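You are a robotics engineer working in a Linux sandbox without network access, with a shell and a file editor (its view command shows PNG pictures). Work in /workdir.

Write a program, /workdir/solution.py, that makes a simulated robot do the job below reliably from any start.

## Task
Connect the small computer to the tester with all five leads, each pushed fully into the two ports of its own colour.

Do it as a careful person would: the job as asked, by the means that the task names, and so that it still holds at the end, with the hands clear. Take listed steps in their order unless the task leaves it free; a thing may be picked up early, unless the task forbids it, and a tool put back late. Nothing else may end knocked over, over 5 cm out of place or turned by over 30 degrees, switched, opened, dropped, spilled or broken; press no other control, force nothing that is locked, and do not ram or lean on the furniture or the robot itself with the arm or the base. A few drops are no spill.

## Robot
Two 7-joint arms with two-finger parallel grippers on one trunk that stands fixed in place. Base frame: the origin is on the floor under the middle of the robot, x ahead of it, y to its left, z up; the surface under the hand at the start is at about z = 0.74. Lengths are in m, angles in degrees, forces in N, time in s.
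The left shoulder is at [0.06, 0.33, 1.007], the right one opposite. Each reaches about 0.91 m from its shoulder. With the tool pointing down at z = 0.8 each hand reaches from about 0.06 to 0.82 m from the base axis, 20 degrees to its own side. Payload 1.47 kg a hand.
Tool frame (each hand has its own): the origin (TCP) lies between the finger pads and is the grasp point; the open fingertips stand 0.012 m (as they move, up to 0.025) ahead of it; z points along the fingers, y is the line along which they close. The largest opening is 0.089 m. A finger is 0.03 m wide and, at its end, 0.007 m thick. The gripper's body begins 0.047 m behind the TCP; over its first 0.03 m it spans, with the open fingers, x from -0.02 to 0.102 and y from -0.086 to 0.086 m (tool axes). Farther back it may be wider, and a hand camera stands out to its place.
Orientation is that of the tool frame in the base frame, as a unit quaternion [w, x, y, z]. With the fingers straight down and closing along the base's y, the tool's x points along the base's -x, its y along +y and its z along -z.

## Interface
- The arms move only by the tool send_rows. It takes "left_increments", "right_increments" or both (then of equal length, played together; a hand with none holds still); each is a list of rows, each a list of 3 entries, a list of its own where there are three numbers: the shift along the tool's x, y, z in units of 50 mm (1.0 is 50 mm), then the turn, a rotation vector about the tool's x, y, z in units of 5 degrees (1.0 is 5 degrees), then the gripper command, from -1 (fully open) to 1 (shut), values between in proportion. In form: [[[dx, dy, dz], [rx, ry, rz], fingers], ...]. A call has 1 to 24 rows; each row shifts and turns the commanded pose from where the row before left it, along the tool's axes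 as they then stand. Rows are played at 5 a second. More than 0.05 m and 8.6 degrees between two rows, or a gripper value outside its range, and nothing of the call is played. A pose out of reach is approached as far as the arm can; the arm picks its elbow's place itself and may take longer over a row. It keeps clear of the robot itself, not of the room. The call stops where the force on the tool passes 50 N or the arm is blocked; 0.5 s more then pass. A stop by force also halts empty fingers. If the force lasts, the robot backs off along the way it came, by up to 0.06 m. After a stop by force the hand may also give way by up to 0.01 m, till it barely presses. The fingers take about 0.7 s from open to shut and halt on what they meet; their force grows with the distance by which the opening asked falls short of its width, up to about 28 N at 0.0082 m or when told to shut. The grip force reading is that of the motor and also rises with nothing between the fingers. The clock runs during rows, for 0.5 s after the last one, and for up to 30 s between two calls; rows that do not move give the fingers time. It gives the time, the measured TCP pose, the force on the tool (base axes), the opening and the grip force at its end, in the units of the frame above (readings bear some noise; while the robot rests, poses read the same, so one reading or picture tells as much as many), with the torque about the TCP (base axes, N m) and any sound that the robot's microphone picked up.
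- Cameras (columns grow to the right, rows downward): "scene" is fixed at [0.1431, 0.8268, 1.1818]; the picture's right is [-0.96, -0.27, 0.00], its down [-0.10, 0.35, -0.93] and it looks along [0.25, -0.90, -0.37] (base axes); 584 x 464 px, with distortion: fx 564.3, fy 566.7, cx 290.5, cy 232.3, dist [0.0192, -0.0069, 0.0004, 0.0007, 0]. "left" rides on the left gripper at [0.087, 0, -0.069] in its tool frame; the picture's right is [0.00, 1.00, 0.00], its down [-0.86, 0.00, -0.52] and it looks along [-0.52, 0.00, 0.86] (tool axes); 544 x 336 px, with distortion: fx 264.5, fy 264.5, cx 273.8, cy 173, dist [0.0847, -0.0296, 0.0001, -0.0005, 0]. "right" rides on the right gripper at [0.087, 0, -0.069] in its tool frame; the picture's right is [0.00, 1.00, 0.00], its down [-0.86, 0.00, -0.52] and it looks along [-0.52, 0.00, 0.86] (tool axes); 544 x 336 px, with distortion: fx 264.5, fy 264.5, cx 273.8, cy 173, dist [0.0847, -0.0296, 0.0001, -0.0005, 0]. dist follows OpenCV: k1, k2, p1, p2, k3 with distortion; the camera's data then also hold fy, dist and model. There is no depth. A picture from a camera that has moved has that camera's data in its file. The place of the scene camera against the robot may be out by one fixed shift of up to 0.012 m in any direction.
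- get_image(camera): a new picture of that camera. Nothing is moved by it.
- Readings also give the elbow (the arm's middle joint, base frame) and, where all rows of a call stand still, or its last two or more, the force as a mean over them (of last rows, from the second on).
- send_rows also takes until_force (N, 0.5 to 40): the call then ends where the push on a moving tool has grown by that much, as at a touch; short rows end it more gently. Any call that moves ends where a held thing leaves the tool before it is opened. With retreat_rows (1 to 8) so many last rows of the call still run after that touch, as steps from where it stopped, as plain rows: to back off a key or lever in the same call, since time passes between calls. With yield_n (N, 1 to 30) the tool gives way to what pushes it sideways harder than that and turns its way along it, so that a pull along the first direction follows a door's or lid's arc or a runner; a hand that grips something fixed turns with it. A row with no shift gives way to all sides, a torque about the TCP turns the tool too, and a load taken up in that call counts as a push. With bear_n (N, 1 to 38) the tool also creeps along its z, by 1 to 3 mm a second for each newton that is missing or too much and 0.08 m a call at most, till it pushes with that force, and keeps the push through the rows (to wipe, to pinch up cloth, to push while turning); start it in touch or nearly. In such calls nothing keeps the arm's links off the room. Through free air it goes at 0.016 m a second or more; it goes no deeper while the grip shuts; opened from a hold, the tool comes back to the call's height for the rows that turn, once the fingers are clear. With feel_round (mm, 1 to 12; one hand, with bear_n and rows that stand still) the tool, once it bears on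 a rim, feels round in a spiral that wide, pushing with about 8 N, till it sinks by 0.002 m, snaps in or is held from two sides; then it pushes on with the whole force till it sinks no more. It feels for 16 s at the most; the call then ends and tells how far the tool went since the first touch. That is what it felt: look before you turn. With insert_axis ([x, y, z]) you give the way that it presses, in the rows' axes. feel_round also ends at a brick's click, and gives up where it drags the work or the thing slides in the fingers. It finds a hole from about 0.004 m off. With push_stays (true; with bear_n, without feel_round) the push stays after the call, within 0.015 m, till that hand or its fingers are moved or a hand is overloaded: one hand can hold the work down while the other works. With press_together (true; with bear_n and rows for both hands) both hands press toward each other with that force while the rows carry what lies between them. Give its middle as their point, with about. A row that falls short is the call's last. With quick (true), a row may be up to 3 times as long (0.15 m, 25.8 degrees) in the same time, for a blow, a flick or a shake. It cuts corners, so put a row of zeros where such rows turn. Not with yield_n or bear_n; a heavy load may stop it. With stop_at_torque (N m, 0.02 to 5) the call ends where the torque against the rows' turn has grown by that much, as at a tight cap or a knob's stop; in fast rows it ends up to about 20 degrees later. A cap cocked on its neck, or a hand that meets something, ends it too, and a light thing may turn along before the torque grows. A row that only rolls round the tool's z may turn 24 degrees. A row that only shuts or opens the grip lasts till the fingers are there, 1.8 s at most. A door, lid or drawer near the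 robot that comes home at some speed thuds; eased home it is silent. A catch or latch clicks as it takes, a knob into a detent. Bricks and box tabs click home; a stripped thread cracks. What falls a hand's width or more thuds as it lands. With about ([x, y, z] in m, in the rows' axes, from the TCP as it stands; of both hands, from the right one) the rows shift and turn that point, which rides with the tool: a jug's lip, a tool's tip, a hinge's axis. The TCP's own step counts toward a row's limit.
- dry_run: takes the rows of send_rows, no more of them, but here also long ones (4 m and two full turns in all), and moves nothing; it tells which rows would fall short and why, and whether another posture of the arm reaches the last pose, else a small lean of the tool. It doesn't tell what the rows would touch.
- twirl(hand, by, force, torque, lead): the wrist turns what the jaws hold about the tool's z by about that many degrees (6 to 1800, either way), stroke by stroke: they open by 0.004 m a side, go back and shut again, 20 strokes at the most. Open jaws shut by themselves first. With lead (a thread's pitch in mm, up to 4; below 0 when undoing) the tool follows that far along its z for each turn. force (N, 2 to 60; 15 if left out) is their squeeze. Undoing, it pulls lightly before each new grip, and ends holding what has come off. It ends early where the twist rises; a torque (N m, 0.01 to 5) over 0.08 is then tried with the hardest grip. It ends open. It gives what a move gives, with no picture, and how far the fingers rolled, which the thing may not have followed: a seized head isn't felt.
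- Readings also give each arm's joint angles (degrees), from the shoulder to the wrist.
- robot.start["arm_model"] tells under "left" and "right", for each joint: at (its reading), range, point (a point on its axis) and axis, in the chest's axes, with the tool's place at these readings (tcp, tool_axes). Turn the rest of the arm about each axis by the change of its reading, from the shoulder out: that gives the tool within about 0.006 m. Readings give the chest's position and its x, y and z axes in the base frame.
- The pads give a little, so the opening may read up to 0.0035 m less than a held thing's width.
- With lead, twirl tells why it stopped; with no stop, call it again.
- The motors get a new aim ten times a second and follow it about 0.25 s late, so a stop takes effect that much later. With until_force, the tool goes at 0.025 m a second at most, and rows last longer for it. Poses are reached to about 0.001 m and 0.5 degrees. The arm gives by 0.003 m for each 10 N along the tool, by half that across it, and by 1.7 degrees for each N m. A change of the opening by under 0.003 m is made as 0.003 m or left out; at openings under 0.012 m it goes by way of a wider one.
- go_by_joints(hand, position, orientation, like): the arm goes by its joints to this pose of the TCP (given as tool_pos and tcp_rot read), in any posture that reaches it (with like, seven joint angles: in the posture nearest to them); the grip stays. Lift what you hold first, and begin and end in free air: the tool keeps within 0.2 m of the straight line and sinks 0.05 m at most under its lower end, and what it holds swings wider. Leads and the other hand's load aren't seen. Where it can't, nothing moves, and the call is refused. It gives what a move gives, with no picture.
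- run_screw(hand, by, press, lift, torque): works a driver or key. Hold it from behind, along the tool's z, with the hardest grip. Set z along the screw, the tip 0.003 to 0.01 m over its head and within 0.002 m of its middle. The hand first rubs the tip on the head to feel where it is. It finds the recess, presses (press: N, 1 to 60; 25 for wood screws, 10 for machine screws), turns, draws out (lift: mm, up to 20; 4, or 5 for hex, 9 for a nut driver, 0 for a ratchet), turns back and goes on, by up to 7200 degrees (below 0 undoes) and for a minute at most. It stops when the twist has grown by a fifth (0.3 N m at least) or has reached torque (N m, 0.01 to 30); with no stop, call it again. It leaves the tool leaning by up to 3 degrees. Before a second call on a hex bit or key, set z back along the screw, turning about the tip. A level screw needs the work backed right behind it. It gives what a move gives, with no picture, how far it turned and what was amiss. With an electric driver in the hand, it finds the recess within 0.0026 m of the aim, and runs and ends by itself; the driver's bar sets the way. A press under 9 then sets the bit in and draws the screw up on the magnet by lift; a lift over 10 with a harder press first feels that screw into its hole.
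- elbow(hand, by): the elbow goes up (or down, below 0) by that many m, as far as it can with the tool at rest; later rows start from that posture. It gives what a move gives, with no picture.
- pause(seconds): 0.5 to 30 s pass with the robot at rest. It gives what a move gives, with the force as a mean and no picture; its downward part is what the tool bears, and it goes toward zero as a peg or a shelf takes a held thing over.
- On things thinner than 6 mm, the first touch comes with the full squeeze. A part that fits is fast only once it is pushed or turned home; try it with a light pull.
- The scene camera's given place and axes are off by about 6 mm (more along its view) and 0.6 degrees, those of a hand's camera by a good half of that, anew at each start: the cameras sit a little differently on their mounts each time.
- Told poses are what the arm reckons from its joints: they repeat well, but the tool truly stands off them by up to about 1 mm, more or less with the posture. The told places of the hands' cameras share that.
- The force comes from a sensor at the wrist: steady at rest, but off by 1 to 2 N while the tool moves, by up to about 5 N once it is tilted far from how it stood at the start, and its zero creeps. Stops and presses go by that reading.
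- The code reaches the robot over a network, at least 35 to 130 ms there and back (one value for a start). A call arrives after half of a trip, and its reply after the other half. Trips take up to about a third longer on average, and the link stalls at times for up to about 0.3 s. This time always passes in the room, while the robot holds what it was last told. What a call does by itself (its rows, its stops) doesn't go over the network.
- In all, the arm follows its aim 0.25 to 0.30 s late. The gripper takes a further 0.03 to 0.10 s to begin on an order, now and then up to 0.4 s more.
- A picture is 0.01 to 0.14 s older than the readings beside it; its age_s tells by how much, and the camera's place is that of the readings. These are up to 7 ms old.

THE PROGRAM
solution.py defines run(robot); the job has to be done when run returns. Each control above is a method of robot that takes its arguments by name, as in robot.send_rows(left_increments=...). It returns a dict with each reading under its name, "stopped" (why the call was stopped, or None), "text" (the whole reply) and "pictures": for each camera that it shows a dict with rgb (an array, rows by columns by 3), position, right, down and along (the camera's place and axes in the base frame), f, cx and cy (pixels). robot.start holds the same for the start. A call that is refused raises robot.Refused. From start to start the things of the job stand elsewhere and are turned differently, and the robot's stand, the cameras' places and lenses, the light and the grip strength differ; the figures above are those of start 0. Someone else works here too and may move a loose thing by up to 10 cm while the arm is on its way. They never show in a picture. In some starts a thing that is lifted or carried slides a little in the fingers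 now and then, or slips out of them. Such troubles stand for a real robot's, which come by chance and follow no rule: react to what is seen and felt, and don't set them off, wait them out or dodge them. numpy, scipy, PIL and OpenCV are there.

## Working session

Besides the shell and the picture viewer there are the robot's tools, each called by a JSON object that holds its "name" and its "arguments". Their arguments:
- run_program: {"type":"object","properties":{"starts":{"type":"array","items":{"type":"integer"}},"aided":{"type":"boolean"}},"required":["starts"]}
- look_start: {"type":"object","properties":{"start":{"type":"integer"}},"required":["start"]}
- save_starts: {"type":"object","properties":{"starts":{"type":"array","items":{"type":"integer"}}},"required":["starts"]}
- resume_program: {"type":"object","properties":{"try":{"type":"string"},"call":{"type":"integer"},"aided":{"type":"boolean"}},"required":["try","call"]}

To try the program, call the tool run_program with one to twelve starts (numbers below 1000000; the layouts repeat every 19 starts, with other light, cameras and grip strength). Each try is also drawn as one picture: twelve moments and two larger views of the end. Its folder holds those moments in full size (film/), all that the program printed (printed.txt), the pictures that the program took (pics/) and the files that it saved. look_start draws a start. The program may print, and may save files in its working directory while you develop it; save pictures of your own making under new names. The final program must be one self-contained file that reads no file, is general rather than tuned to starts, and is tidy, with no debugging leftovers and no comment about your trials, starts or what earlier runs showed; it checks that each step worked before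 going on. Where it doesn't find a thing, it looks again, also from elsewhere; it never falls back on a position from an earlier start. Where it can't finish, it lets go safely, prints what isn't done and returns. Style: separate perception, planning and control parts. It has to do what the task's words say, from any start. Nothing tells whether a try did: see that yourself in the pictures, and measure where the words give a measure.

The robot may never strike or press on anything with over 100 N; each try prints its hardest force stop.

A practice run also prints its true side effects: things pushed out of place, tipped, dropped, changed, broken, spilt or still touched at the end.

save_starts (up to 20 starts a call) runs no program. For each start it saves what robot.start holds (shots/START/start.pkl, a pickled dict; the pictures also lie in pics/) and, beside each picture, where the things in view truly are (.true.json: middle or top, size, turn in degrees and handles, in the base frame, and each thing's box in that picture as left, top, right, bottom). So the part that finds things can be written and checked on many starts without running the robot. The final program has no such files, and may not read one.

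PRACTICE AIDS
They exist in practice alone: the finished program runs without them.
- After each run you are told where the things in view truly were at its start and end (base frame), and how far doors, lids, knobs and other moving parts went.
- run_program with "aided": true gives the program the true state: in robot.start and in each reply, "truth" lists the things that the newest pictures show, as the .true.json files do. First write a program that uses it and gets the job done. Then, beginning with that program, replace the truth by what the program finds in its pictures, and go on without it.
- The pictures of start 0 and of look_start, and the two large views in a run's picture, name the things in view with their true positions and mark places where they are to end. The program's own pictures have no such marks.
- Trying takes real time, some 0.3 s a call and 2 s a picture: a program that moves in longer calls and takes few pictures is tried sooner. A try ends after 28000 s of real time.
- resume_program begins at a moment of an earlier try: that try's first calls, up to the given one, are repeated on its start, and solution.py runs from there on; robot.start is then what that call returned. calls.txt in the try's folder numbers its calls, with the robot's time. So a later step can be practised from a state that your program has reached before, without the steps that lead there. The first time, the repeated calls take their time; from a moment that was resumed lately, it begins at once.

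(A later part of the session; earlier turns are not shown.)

{"name": "run_program", "arguments": {"starts": [20,27,28,29,30,34,37,38,42,44,51,55]}}

```text
start 20: the program ran to its end; ended at 696 s after 451 calls; force stops 0; side effects: none; picture: runs/024_start20/film.png
truly, at the start (base frame, m): white keyboard lead middle [0.233, -0.022, 0.742]; white keyboard plug middle [0.228, 0.237, 0.745], turned 1.0 degrees; white keyboard plug middle [0.239, -0.281, 0.745], turned -179.0 degrees; blue video lead middle [0.37, -0.106, 0.743]; blue video plug middle [0.238, 0.091, 0.747], turned 62.0 degrees; blue video plug middle [0.441, -0.342, 0.745], turned -165.0 degrees; red power lead middle [0.323, -0.062, 0.743]; red power plug middle [0.306, 0.196, 0.746], turned -1.0 degrees; red power plug middle [0.343, -0.32, 0.746], turned -179.0 degrees; yellow network lead middle [0.322, 0.04, 0.744]; yellow network plug middle [0.33, 0.289, 0.747], turned -1.0 degrees; yellow network plug middle [0.325, -0.209, 0.747], turned 179.0 degrees; green sound lead middle [0.432, -0.124, 0.742]; green sound plug middle [0.375, 0.132, 0.745], turned 13.0 degrees; green sound plug middle [0.491, -0.379, 0.747], turned -168.0 degrees; small computer middle [0.559, 0.079, 0.779], turned -91.0 degrees
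truly, at the end (base frame, m): white keyboard lead middle [0.342, -0.117, 0.758]; white keyboard plug middle [0.458, -0.002, 0.78], turned -92.0 degrees; white keyboard plug middle [0.473, -0.249, 0.78], turned -93.0 degrees; blue video lead middle [0.375, -0.005, 0.758]; blue video plug middle [0.464, 0.169, 0.78], turned -88.0 degrees; blue video plug middle [0.478, -0.163, 0.78], turned -93.0 degrees; red power lead middle [0.357, -0.019, 0.756]; red power plug middle [0.463, 0.127, 0.78], turned -92.0 degrees; red power plug middle [0.48, -0.12, 0.78], turned -92.0 degrees; yellow network lead middle [0.372, -0.036, 0.756]; yellow network plug middle [0.464, 0.084, 0.78], turned -92.0 degrees; yellow network plug middle [0.478, -0.206, 0.78], turned -93.0 degrees; green sound lead middle [0.368, -0.119, 0.756]; green sound plug middle [0.463, 0.041, 0.78], turned -92.0 degrees; green sound plug middle [0.474, -0.292, 0.78], turned -93.0 degrees; new board middle [0.375, 0.485, 0.759], turned -90.0 degrees
0 setbacks;  451  696 ! All five leads are connected.

start 27: the program ran to its end; ended at 701 s after 433 calls; force stops 0; side effects: none; picture: runs/024_start27/film.png
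truly, at the start (base frame, m): white keyboard lead middle [0.328, -0.136, 0.742]; white keyboard plug middle [0.287, 0.12, 0.745], turned 9.0 degrees; white keyboard plug middle [0.369, -0.392, 0.745], turned -171.0 degrees; blue video lead middle [0.268, 0.038, 0.742]; blue video plug middle [0.232, 0.283, 0.745], turned 8.0 degrees; blue video plug middle [0.304, -0.206, 0.745], turned -172.0 degrees; red power lead middle [0.361, 0.024, 0.742]; red power plug middle [0.365, 0.283, 0.746], turned -1.0 degrees; red power plug middle [0.381, -0.233, 0.746], turned -166.0 degrees; yellow network lead middle [0.392, -0.05, 0.743]; yellow network plug middle [0.393, 0.2, 0.747], turned 0.0 degrees; yellow network plug middle [0.392, -0.299, 0.747], turned 179.0 degrees; green sound lead middle [0.429, -0.039, 0.742]; green sound plug middle [0.438, 0.223, 0.745], turned -2.0 degrees; green sound plug middle [0.422, -0.301, 0.745], turned 178.0 degrees; tester middle [0.565, -0.219, 0.8], turned -92.0 degrees
truly, at the end (base frame, m): white keyboard lead middle [0.351, -0.134, 0.757]; white keyboard plug middle [0.486, -0.005, 0.78], turned -89.0 degrees; white keyboard plug middle [0.465, -0.259, 0.78], turned -92.0 degrees; blue video lead middle [0.382, -0.013, 0.759]; blue video plug middle [0.482, 0.167, 0.78], turned -88.0 degrees; blue video plug middle [0.467, -0.173, 0.78], turned -92.0 degrees; red power lead middle [0.368, -0.013, 0.757]; red power plug middle [0.483, 0.124, 0.78], turned -88.0 degrees; red power plug middle [0.469, -0.13, 0.78], turned -92.0 degrees; yellow network lead middle [0.368, -0.072, 0.756]; yellow network plug middle [0.486, 0.081, 0.78], turned -88.0 degrees; yellow network plug middle [0.468, -0.216, 0.78], turned -92.0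 degrees; green sound lead middle [0.407, -0.089, 0.761]; green sound plug middle [0.487, 0.038, 0.78], turned -89.0 degrees; green sound plug middle [0.466, -0.302, 0.78], turned -93.0 degrees; new board middle [0.375, 0.485, 0.759], turned -90.0 degrees
2 setbacks;  433  701 ! All five leads are connected.

start 28: the program ran to its end; ended at 642 s after 420 calls; force stops 0; side effects: none; picture: runs/024_start28/film.png
truly, at the start (base frame, m): white keyboard lead middle [0.308, -0.061, 0.742]; white keyboard plug middle [0.326, 0.198, 0.745], turned -4.0 degrees; white keyboard plug middle [0.289, -0.32, 0.745], turned 176.0 degrees; blue video lead middle [0.338, -0.164, 0.742]; blue video plug middle [0.354, 0.083, 0.745], turned -4.0 degrees; blue video plug middle [0.323, -0.411, 0.745], turned 176.0 degrees; red power lead middle [0.41, -0.05, 0.742]; red power plug middle [0.424, 0.21, 0.746], turned -3.0 degrees; red power plug middle [0.399, -0.31, 0.746], turned 177.0 degrees; yellow network lead middle [0.435, -0.169, 0.743]; yellow network plug middle [0.421, 0.08, 0.747], turned 3.0 degrees; yellow network plug middle [0.445, -0.418, 0.747], turned -177.0 degrees; green sound lead middle [0.491, -0.109, 0.742]; green sound plug middle [0.469, 0.152, 0.745], turned 5.0 degrees; green sound plug middle [0.515, -0.37, 0.745], turned -175.0 degrees; small computer middle [0.64, 0.025, 0.779], turned -90.0 degrees
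truly, at the end (base frame, m): white keyboard lead middle [0.416, -0.173, 0.758]; white keyboard plug middle [0.541, -0.06, 0.78], turned -90.0 degrees; white keyboard plug middle [0.538, -0.304, 0.78], turned -89.0 degrees; blue video lead middle [0.442, -0.061, 0.757]; blue video plug middle [0.542, 0.111, 0.78], turned -88.0 degrees; blue video plug middle [0.534, -0.219, 0.78], turned -88.0 degrees; red power lead middle [0.439, -0.061, 0.758]; red power plug middle [0.542, 0.069, 0.78], turned -91.0 degrees; red power plug middle [0.533, -0.176, 0.78], turned -87.0 degrees; yellow network lead middle [0.431, -0.122, 0.756]; yellow network plug middle [0.544, 0.026, 0.78], turned -90.0 degrees; yellow network plug middle [0.538, -0.261, 0.78], turned -88.0 degrees; green sound lead middle [0.449, -0.169, 0.754]; green sound plug middle [0.544, -0.017, 0.78], turned -91.0 degrees; green sound plug middle [0.542, -0.347, 0.78], turned -88.0 degrees; new board middle [0.425, 0.435, 0.759], turned -90.0 degrees
1 setbacks;  420  642 ! All five leads are connected.

start 29: the program ran to its end; ended at 656 s after 414 calls; force stops 0; side effects: none; picture: runs/024_start29/film.png
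truly, at the start (base frame, m): white keyboard lead middle [0.344, 0.075, 0.742]; white keyboard plug middle [0.36, 0.334, 0.745], turned -4.0 degrees; white keyboard plug middle [0.328, -0.184, 0.745], turned 176.0 degrees; blue video lead middle [0.375, -0.117, 0.743]; blue video plug middle [0.372, 0.125, 0.745], turned -3.0 degrees; blue video plug middle [0.398, -0.36, 0.745], turned -177.0 degrees; red power lead middle [0.405, 0.039, 0.743]; red power plug middle [0.39, 0.298, 0.746], turned 3.0 degrees; red power plug middle [0.475, -0.206, 0.749], turned -150.0 degrees; yellow network lead middle [0.466, -0.103, 0.743]; yellow network plug middle [0.464, 0.146, 0.747], turned 0.0 degrees; yellow network plug middle [0.468, -0.353, 0.747], turned -180.0 degrees; green sound lead middle [0.444, 0.106, 0.743]; green sound plug middle [0.411, 0.366, 0.745], turned 7.0 degrees; green sound plug middle [0.481, -0.154, 0.745], turned -171.0 degrees; small computer middle [0.64, 0.125, 0.779], turned -90.0 degrees
truly, at the end (base frame, m): white keyboard lead middle [0.409, -0.052, 0.758]; white keyboard plug middle [0.54, 0.04, 0.78], turned -94.0 degrees; white keyboard plug middle [0.524, -0.19, 0.779], turned -90.0 degrees; blue video lead middle [0.43, 0.055, 0.761]; blue video plug middle [0.541, 0.211, 0.78], turned -90.0 degrees; blue video plug middle [0.525, -0.104, 0.78], turned -90.0 degrees; red power lead middle [0.415, 0.041, 0.757]; red power plug middle [0.541, 0.168, 0.78], turned -90.0 degrees; red power plug middle [0.525, -0.061, 0.78], turned -90.0 degrees; yellow network lead middle [0.446, -0.041, 0.757]; yellow network plug middle [0.543, 0.125, 0.78], turned -90.0 degrees; yellow network plug middle [0.527, -0.147, 0.78], turned -90.0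 degrees; green sound lead middle [0.431, -0.049, 0.758]; green sound plug middle [0.543, 0.082, 0.78], turned -90.0 degrees; green sound plug middle [0.527, -0.233, 0.78], turned 89.0 degrees; new board middle [0.425, 0.535, 0.759], turned -90.0 degrees
1 setbacks;  414  656 ! All five leads are connected.

start 30: the program ran to its end; ended at 606 s after 396 calls; force stops 0; side effects: none; picture: runs/024_start30/film.png
truly, at the start (base frame, m): white keyboard lead middle [0.269, -0.126, 0.742]; white keyboard plug middle [0.241, 0.131, 0.745], turned 14.0 degrees; blue video lead middle [0.321, -0.126, 0.742]; blue video plug middle [0.328, 0.12, 0.745], turned 1.0 degrees; blue video plug middle [0.317, -0.374, 0.745], turned 178.0 degrees; red power lead middle [0.328, 0.041, 0.744]; red power plug middle [0.25, 0.284, 0.746], turned 13.0 degrees; red power plug middle [0.365, -0.21, 0.746], turned 178.0 degrees; yellow network lead middle [0.403, -0.008, 0.743]; yellow network plug middle [0.402, 0.242, 0.747], turned 0.0 degrees; yellow network plug middle [0.405, -0.257, 0.747], turned -180.0 degrees; green sound lead middle [0.445, -0.01, 0.742]; green sound plug middle [0.447, 0.252, 0.745], turned 0.0 degrees; green sound plug middle [0.445, -0.272, 0.745], turned 180.0 degrees; small computer middle [0.566, 0.07, 0.779], turned -88.0 degrees; tester middle [0.573, -0.219, 0.8], turned -88.0 degrees
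truly, at the end (base frame, m): white keyboard lead middle [0.347, -0.144, 0.758]; white keyboard plug middle [0.47, -0.019, 0.78], turned -88.0 degrees; white keyboard plug middle [0.475, -0.265, 0.78], turned -88.0 degrees; blue video lead middle [0.369, -0.018, 0.76]; blue video plug middle [0.463, 0.152, 0.78], turned -87.0 degrees; blue video plug middle [0.472, -0.179, 0.78], turned -88.0 degrees; red power lead middle [0.349, -0.001, 0.756]; red power plug middle [0.465, 0.11, 0.78], turned -88.0 degrees; red power plug middle [0.471, -0.136, 0.78], turned -88.0 degrees; yellow network lead middle [0.367, -0.071, 0.757]; yellow network plug middle [0.469, 0.067, 0.78], turned -88.0 degrees; yellow network plug middle [0.475, -0.222, 0.78], turned -88.0 degrees; green sound lead middle [0.376, -0.126, 0.755]; green sound plug middle [0.471, 0.024, 0.78], turned -88.0 degrees; green sound plug middle [0.479, -0.308, 0.78], turned -96.0 degrees; new board middle [0.375, 0.485, 0.759], turned -90.0 degrees
0 setbacks;  396  606 ! All five leads are connected.

start 34: the program ran to its end; ended at 711 s after 456 calls; force stops 0; side effects: none; picture: runs/024_start34/film.png
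truly, at the start (base frame, m): white keyboard lead middle [0.469, -0.132, 0.743]; white keyboard plug middle [0.486, 0.127, 0.745], turned -10.0 degrees; white keyboard plug middle [0.46, -0.391, 0.745], turned 178.0 degrees; blue video lead middle [0.534, 0.018, 0.742]; blue video plug middle [0.56, 0.264, 0.745], turned -6.0 degrees; blue video plug middle [0.51, -0.228, 0.745], turned 175.0 degrees; red power lead middle [0.513, 0.005, 0.743]; red power plug middle [0.448, 0.255, 0.746], turned 11.0 degrees; red power plug middle [0.569, -0.247, 0.746], turned 180.0 degrees; yellow network lead middle [0.613, -0.158, 0.744]; yellow network plug middle [0.559, 0.084, 0.747], turned 21.0 degrees; yellow network plug middle [0.629, -0.405, 0.747], turned -178.0 degrees; green sound lead middle [0.607, 0.04, 0.742]; green sound plug middle [0.603, 0.301, 0.745], turned 1.0 degrees; green sound plug middle [0.615, -0.221, 0.745], turned -176.0 degrees; tester middle [0.767, -0.228, 0.8], turned -92.0 degrees
truly, at the end (base frame, m): white keyboard lead middle [0.545, -0.126, 0.759]; white keyboard plug middle [0.668, -0.028, 0.78], turned -88.0 degrees; white keyboard plug middle [0.666, -0.266, 0.78], turned -92.0 degrees; blue video lead middle [0.562, -0.018, 0.761]; blue video plug middle [0.662, 0.143, 0.78], turned -88.0 degrees; blue video plug middle [0.67, -0.18, 0.78], turned -93.0 degrees; red power lead middle [0.543, -0.019, 0.758]; red power plug middle [0.664, 0.1, 0.78], turned -88.0 degrees; red power plug middle [0.672, -0.137, 0.78], turned -92.0 degrees; yellow network lead middle [0.558, -0.102, 0.76]; yellow network plug middle [0.667, 0.057, 0.78], turned -88.0 degrees; yellow network plug middle [0.67, -0.223, 0.78], turned -92.0 degrees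; green sound lead middle [0.575, -0.116, 0.761]; green sound plug middle [0.669, 0.014, 0.78], turned -88.0 degrees; green sound plug middle [0.667, -0.309, 0.78], turned 88.0 degrees; new board middle [0.575, 0.485, 0.759], turned -90.0 degrees
2 setbacks;  456  711 ! All five leads are connected.

start 37: the program ran to its end; ended at 780 s after 485 calls; force stops 0; side effects: none; picture: runs/024_start37/film.png
truly, at the start (base frame, m): white keyboard lead middle [0.4, -0.163, 0.742]; white keyboard plug middle [0.385, 0.094, 0.745], turned 17.0 degrees; white keyboard plug middle [0.382, -0.422, 0.745], turned 176.0 degrees; blue video lead middle [0.321, -0.028, 0.742]; blue video plug middle [0.285, 0.217, 0.745], turned 8.0 degrees; blue video plug middle [0.357, -0.273, 0.745], turned -172.0 degrees; red power lead middle [0.428, -0.116, 0.742]; red power plug middle [0.465, 0.142, 0.746], turned -7.0 degrees; red power plug middle [0.401, -0.374, 0.746], turned 174.0 degrees; yellow network lead middle [0.486, -0.037, 0.744]; yellow network plug middle [0.49, 0.206, 0.747], turned 11.0 degrees; yellow network plug middle [0.456, -0.277, 0.747], turned -175.0 degrees; green sound lead middle [0.483, -0.17, 0.742]; green sound plug middle [0.467, 0.09, 0.745], turned -1.0 degrees; green sound plug middle [0.506, -0.431, 0.745], turned -176.0 degrees; small computer middle [0.622, 0.023, 0.779], turned -87.0 degrees
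truly, at the end (base frame, m): white keyboard lead middle [0.404, -0.173, 0.758]; white keyboard plug middle [0.527, -0.068, 0.78], turned -87.0 degrees; white keyboard plug middle [0.525, -0.301, 0.78], turned -92.0 degrees; blue video lead middle [0.419, -0.057, 0.763]; blue video plug middle [0.518, 0.104, 0.78], turned -87.0 degrees; blue video plug middle [0.529, -0.215, 0.78], turned -93.0 degrees; red power lead middle [0.412, -0.088, 0.755]; red power plug middle [0.521, 0.061, 0.78], turned -87.0 degrees; red power plug middle [0.531, -0.172, 0.78], turned -92.0 degrees; yellow network lead middle [0.429, -0.106, 0.758]; yellow network plug middle [0.525, 0.018, 0.78], turned -87.0 degrees; yellow network plug middle [0.529, -0.259, 0.78], turned -92.0 degrees; green sound lead middle [0.438, -0.178, 0.753]; green sound plug middle [0.528, -0.025, 0.78], turned -87.0 degrees; green sound plug middle [0.526, -0.344, 0.78], turned -91.0 degrees; new board middle [0.425, 0.435, 0.759], turned -90.0 degrees
2 setbacks;  485  780 ! All five leads are connected.

start 38: the program ran to its end; ended at 757 s after 481 calls; force stops 0; side effects: none; picture: runs/024_start38/film.png
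truly, at the start (base frame, m): white keyboard lead middle [0.323, -0.102, 0.742]; white keyboard plug middle [0.306, 0.157, 0.745], turned 4.0 degrees; white keyboard plug middle [0.341, -0.361, 0.745], turned -176.0 degrees; blue video lead middle [0.371, 0.077, 0.742]; blue video plug middle [0.369, 0.325, 0.745], turned 1.0 degrees; blue video plug middle [0.374, -0.17, 0.745], turned -180.0 degrees; red power lead middle [0.44, -0.112, 0.742]; red power plug middle [0.405, 0.141, 0.746], turned 1.0 degrees; red power plug middle [0.478, -0.367, 0.746], turned -173.0 degrees; yellow network lead middle [0.419, 0.082, 0.744]; yellow network plug middle [0.406, 0.331, 0.747], turned 4.0 degrees; yellow network plug middle [0.439, -0.163, 0.747], turned -166.0 degrees; green sound lead middle [0.544, -0.089, 0.742]; green sound plug middle [0.49, 0.167, 0.745], turned 12.0 degrees; green sound plug middle [0.6, -0.345, 0.745], turned -168.0 degrees; tester middle [0.618, -0.155, 0.8], turned -96.0 degrees
truly, at the end (base frame, m): white keyboard lead middle [0.421, -0.031, 0.758]; white keyboard plug middle [0.531, 0.047, 0.78], turned -93.0 degrees; white keyboard plug middle [0.515, -0.189, 0.78], turned -96.0 degrees; blue video lead middle [0.429, 0.063, 0.758]; blue video plug middle [0.54, 0.219, 0.78], turned -92.0 degrees; blue video plug middle [0.523, -0.103, 0.78], turned -96.0 degrees; red power lead middle [0.438, 0.028, 0.754]; red power plug middle [0.538, 0.176, 0.78], turned -93.0 degrees; red power plug middle [0.528, -0.061, 0.78], turned -96.0 degrees; yellow network lead middle [0.438, 0.027, 0.755]; yellow network plug middle [0.538, 0.133, 0.78], turned -93.0 degrees; yellow network plug middle [0.521, -0.146, 0.78], turned 84.0 degrees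; green sound lead middle [0.414, -0.06, 0.755]; green sound plug middle [0.536, 0.09, 0.78], turned -93.0 degrees; green sound plug middle [0.513, -0.232, 0.78], turned -96.0 degrees; new board middle [0.425, 0.535, 0.759], turned -90.0 degrees
1 setbacks;  481  757 ! All five leads are connected.

start 42: the program ran to its end; ended at 807 s after 504 calls; force stops 0; side effects: none; picture: runs/024_start42/film.png
truly, at the start (base frame, m): white keyboard lead middle [0.382, -0.153, 0.742]; white keyboard plug middle [0.365, 0.106, 0.745], turned 4.0 degrees; white keyboard plug middle [0.399, -0.412, 0.745], turned -176.0 degrees; blue video lead middle [0.431, 0.012, 0.742]; blue video plug middle [0.448, 0.258, 0.745], turned -4.0 degrees; blue video plug middle [0.413, -0.235, 0.745], turned 176.0 degrees; red power lead middle [0.504, -0.176, 0.744]; red power plug middle [0.554, 0.076, 0.746], turned -18.0 degrees; red power plug middle [0.495, -0.434, 0.746], turned 174.0 degrees; yellow network lead middle [0.516, -0.142, 0.743]; yellow network plug middle [0.476, 0.104, 0.747], turned 12.0 degrees; yellow network plug middle [0.579, -0.383, 0.747], turned -163.0 degrees; green sound lead middle [0.51, -0.084, 0.744]; green sound plug middle [0.54, 0.175, 0.745], turned -4.0 degrees; green sound plug middle [0.51, -0.34, 0.746], turned -164.0 degrees; tester middle [0.658, -0.2, 0.8], turned -92.0 degrees
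truly, at the end (base frame, m): white keyboard lead middle [0.427, -0.103, 0.76]; white keyboard plug middle [0.576, 0.011, 0.78], turned -84.0 degrees; white keyboard plug middle [0.525, -0.208, 0.78], turned -94.0 degrees; blue video lead middle [0.45, 0.043, 0.759]; blue video plug middle [0.566, 0.183, 0.78], turned -86.0 degrees; blue video plug middle [0.548, -0.122, 0.78], turned -104.0 degrees; red power lead middle [0.49, -0.024, 0.758]; red power plug middle [0.569, 0.14, 0.78], turned 94.0 degrees; red power plug middle [0.558, -0.081, 0.78], turned 78.0 degrees; yellow network lead middle [0.478, -0.084, 0.763]; yellow network plug middle [0.573, 0.097, 0.78], turned -83.0 degrees; yellow network plug middle [0.54, -0.165, 0.78], turned -103.0 degrees; green sound lead middle [0.46, -0.117, 0.755]; green sound plug middle [0.576, 0.054, 0.78], turned -86.0 degrees; green sound plug middle [0.519, -0.248, 0.78], turned -103.0 degrees; new board middle [0.475, 0.485, 0.759], turned -90.0 degrees
5 setbacks;  504  807 ! All five leads are connected.

start 44: the program ran to its end; ended at 900 s after 593 calls; force stops 0; side effects: none; picture: runs/024_start44/film.png
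truly, at the start (base frame, m): white keyboard lead middle [0.282, -0.002, 0.742]; white keyboard plug middle [0.291, 0.257, 0.745], turned -2.0 degrees; white keyboard plug middle [0.275, -0.261, 0.745], turned 178.0 degrees; blue video lead middle [0.238, -0.07, 0.742]; blue video plug middle [0.229, 0.176, 0.745], turned -3.0 degrees; blue video plug middle [0.241, -0.316, 0.745], turned 173.0 degrees; red power lead middle [0.398, -0.135, 0.743]; red power plug middle [0.356, 0.119, 0.746], turned 9.0 degrees; red power plug middle [0.43, -0.392, 0.746], turned -173.0 degrees; yellow network lead middle [0.411, -0.059, 0.743]; yellow network plug middle [0.406, 0.185, 0.747], turned 0.0 degrees; yellow network plug middle [0.393, -0.301, 0.747], turned -177.0 degrees; green sound lead middle [0.484, 0.024, 0.742]; green sound plug middle [0.508, 0.285, 0.745], turned -5.0 degrees; green sound plug middle [0.461, -0.237, 0.745], turned 175.0 degrees; small computer middle [0.581, 0.065, 0.779], turned -95.0 degrees
truly, at the end (base frame, m): white keyboard lead middle [0.359, -0.127, 0.757]; white keyboard plug middle [0.477, -0.014, 0.78], turned -94.0 degrees; white keyboard plug middle [0.482, -0.263, 0.78], turned -88.0 degrees; blue video lead middle [0.387, -0.005, 0.767]; blue video plug middle [0.489, 0.157, 0.78], turned -94.0 degrees; blue video plug middle [0.48, -0.177, 0.78], turned -89.0 degrees; red power lead middle [0.385, -0.049, 0.755]; red power plug middle [0.487, 0.114, 0.78], turned -94.0 degrees; red power plug middle [0.479, -0.134, 0.78], turned -88.0 degrees; yellow network lead middle [0.391, -0.065, 0.753]; yellow network plug middle [0.485, 0.072, 0.78], turned -95.0 degrees; yellow network plug middle [0.483, -0.22, 0.78], turned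 -89.0 degrees; green sound lead middle [0.381, -0.133, 0.756]; green sound plug middle [0.483, 0.028, 0.78], turned -94.0 degrees; green sound plug middle [0.486, -0.306, 0.78], turned -86.0 degrees; new board middle [0.375, 0.485, 0.759], turned -90.0 degrees
2 setbacks;  593  900 ! All five leads are connected.

start 51: the program ran to its end; ended at 1083 s after 621 calls; force stops 0; side effects: none; picture: runs/024_start51/film.png
truly, at the start (base frame, m): white keyboard lead middle [0.304, 0.095, 0.742]; white keyboard plug middle [0.285, 0.354, 0.745], turned 4.0 degrees; white keyboard plug middle [0.324, -0.164, 0.745], turned -176.0 degrees; blue video lead middle [0.396, 0.066, 0.743]; blue video plug middle [0.409, 0.313, 0.745], turned -4.0 degrees; blue video plug middle [0.397, -0.182, 0.747], turned -177.0 degrees; red power lead middle [0.381, -0.022, 0.743]; red power plug middle [0.383, 0.231, 0.746], turned -13.0 degrees; red power plug middle [0.386, -0.278, 0.746], turned -180.0 degrees; yellow network lead middle [0.506, -0.115, 0.743]; yellow network plug middle [0.475, 0.133, 0.747], turned 5.0 degrees; yellow network plug middle [0.551, -0.36, 0.747], turned -168.0 degrees; green sound lead middle [0.447, -0.031, 0.742]; green sound plug middle [0.457, 0.23, 0.745], turned -2.0 degrees; green sound plug middle [0.439, -0.293, 0.745], turned 178.0 degrees; small computer middle [0.637, 0.123, 0.779], turned -90.0 degrees
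truly, at the end (base frame, m): white keyboard lead middle [0.427, -0.042, 0.757]; white keyboard plug middle [0.537, 0.038, 0.78], turned -93.0 degrees; white keyboard plug middle [0.517, -0.2, 0.78], turned -95.0 degrees; blue video lead middle [0.41, 0.057, 0.751]; blue video plug middle [0.539, 0.21, 0.78], turned -90.0 degrees; blue video plug middle [0.358, -0.176, 0.746], turned 175.0 degrees; red power lead middle [0.453, 0.034, 0.765]; red power plug middle [0.539, 0.166, 0.78], turned -90.0 degrees; red power plug middle [0.527, -0.071, 0.78], turned 42.0 degrees; yellow network lead middle [0.418, -0.02, 0.757]; yellow network plug middle [0.54, 0.124, 0.78], turned -90.0 degrees; yellow network plug middle [0.522, -0.158, 0.78], turned -94.0 degrees; green sound lead middle [0.45, -0.04, 0.751]; green sound plug middle [0.54, 0.081, 0.78], turned -91.0 degrees; green sound plug middle [0.436, -0.289, 0.745], turned 178.0 degrees; tester middle [0.619, -0.165, 0.8], turned -94.0 degrees
3 setbacks;  620 1083 ! .lower(grasp.landing) |   File "solution.py", line 1385, in lower |     self.travel((pose.advanced(z=-6 * MM), 0.025), (pose, 0.01), until_force=4) |     ~~~~~~~~~~~^^^^^^^^^^^^^^^^^^^^^^^

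start 55: the program ran to its end; ended at 973 s after 595 calls; force stops 0; side effects: none; picture: runs/024_start55/film.png
truly, at the start (base frame, m): white keyboard lead middle [0.395, 0.004, 0.742]; white keyboard plug middle [0.359, 0.261, 0.745], turned 8.0 degrees; white keyboard plug middle [0.43, -0.253, 0.745], turned -172.0 degrees; blue video lead middle [0.4, -0.185, 0.743]; blue video plug middle [0.408, 0.061, 0.746], turned -2.0 degrees; blue video plug middle [0.388, -0.431, 0.745], turned 177.0 degrees; red power lead middle [0.45, -0.142, 0.742]; red power plug middle [0.446, 0.117, 0.746], turned 1.0 degrees; red power plug middle [0.455, -0.402, 0.746], turned -179.0 degrees; yellow network lead middle [0.549, -0.037, 0.743]; yellow network plug middle [0.596, 0.209, 0.747], turned -5.0 degrees; yellow network plug middle [0.495, -0.28, 0.747], turned 169.0 degrees; green sound lead middle [0.559, -0.059, 0.743]; green sound plug middle [0.564, 0.202, 0.745], turned 2.0 degrees; green sound plug middle [0.55, -0.32, 0.745], turned 178.0 degrees; small computer middle [0.678, 0.003, 0.779], turned -88.0 degrees
truly, at the end (base frame, m): white keyboard lead middle [0.468, -0.147, 0.761]; white keyboard plug middle [0.583, -0.083, 0.78], turned -93.0 degrees; white keyboard plug middle [0.568, -0.309, 0.78], turned -93.0 degrees; blue video lead middle [0.471, -0.056, 0.76]; blue video plug middle [0.579, 0.088, 0.78], turned -89.0 degrees; blue video plug middle [0.572, -0.223, 0.78], turned -93.0 degrees; red power lead middle [0.459, -0.054, 0.756]; red power plug middle [0.58, 0.045, 0.78], turned -89.0 degrees; red power plug middle [0.574, -0.18, 0.78], turned -93.0 degrees; yellow network lead middle [0.485, -0.106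, 0.767]; yellow network plug middle [0.583, 0.003, 0.78], turned -89.0 degrees; yellow network plug middle [0.572, -0.266, 0.78], turned 87.0 degrees; green sound lead middle [0.484, -0.163, 0.757]; green sound plug middle [0.585, -0.041, 0.78], turned -89.0 degrees; green sound plug middle [0.569, -0.352, 0.78], turned 87.0 degrees; new board middle [0.475, 0.435, 0.759], turned -90.0 degrees
3 setbacks;  595  972 ! All five leads are connected.
```

```bash
cd /workdir; cp -r src dev/src_024; ls; ls runs | tail -5; wc -l src/*.py; cat dev/n.sh; cat dev/build.sh
```

```text
dev
pics
runs
shots
solution.py
src
start0
024_start38
024_start42
024_start44
024_start51
024_start55
  202 src/a_head.py
  107 src/b_view.py
  175 src/c_panel.py
  305 src/d_plug.py
  464 src/e_plan.py
  206 src/g_arm.py
  475 src/h_job.py
 1934 total
#!/bin/bash
# n.sh RUN start...: notes without routine lines
r=$1; shift
for s in "$@"; do echo "== $s"; grep -E "^ *[0-9]+ +[0-9]+ [lr!] " /workdir/runs/${r}_start$s/notes.txt | grep -vE " survey | aside | home |DO .* square cost [0-9] slide 0|pinch w|changed by as much|short [0-4]\.|calibrated 0.[7-9]${X:+|$X}" | sed -E 's/ +/ /g; s/^ ?([0-9]+) [0-9]+ /\1 /; s/the (left|right) arm fell short//; s/cost |slide 0 |at |DO //g; s/([0-9])\.[0-9]*/\1/g; s/\[ /[/g; s/ \{.*//' | cut -c1-${W:-70} | tr '\n' ';' ; echo; done
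#!/bin/bash
# build.sh [extra files]: solution = src + extras + harness
cd /workdir; cat src/*.py "$@" dev/harness.py > solution.py; python -c "import ast;ast.parse(open('/workdir/solution.py').read())"
```

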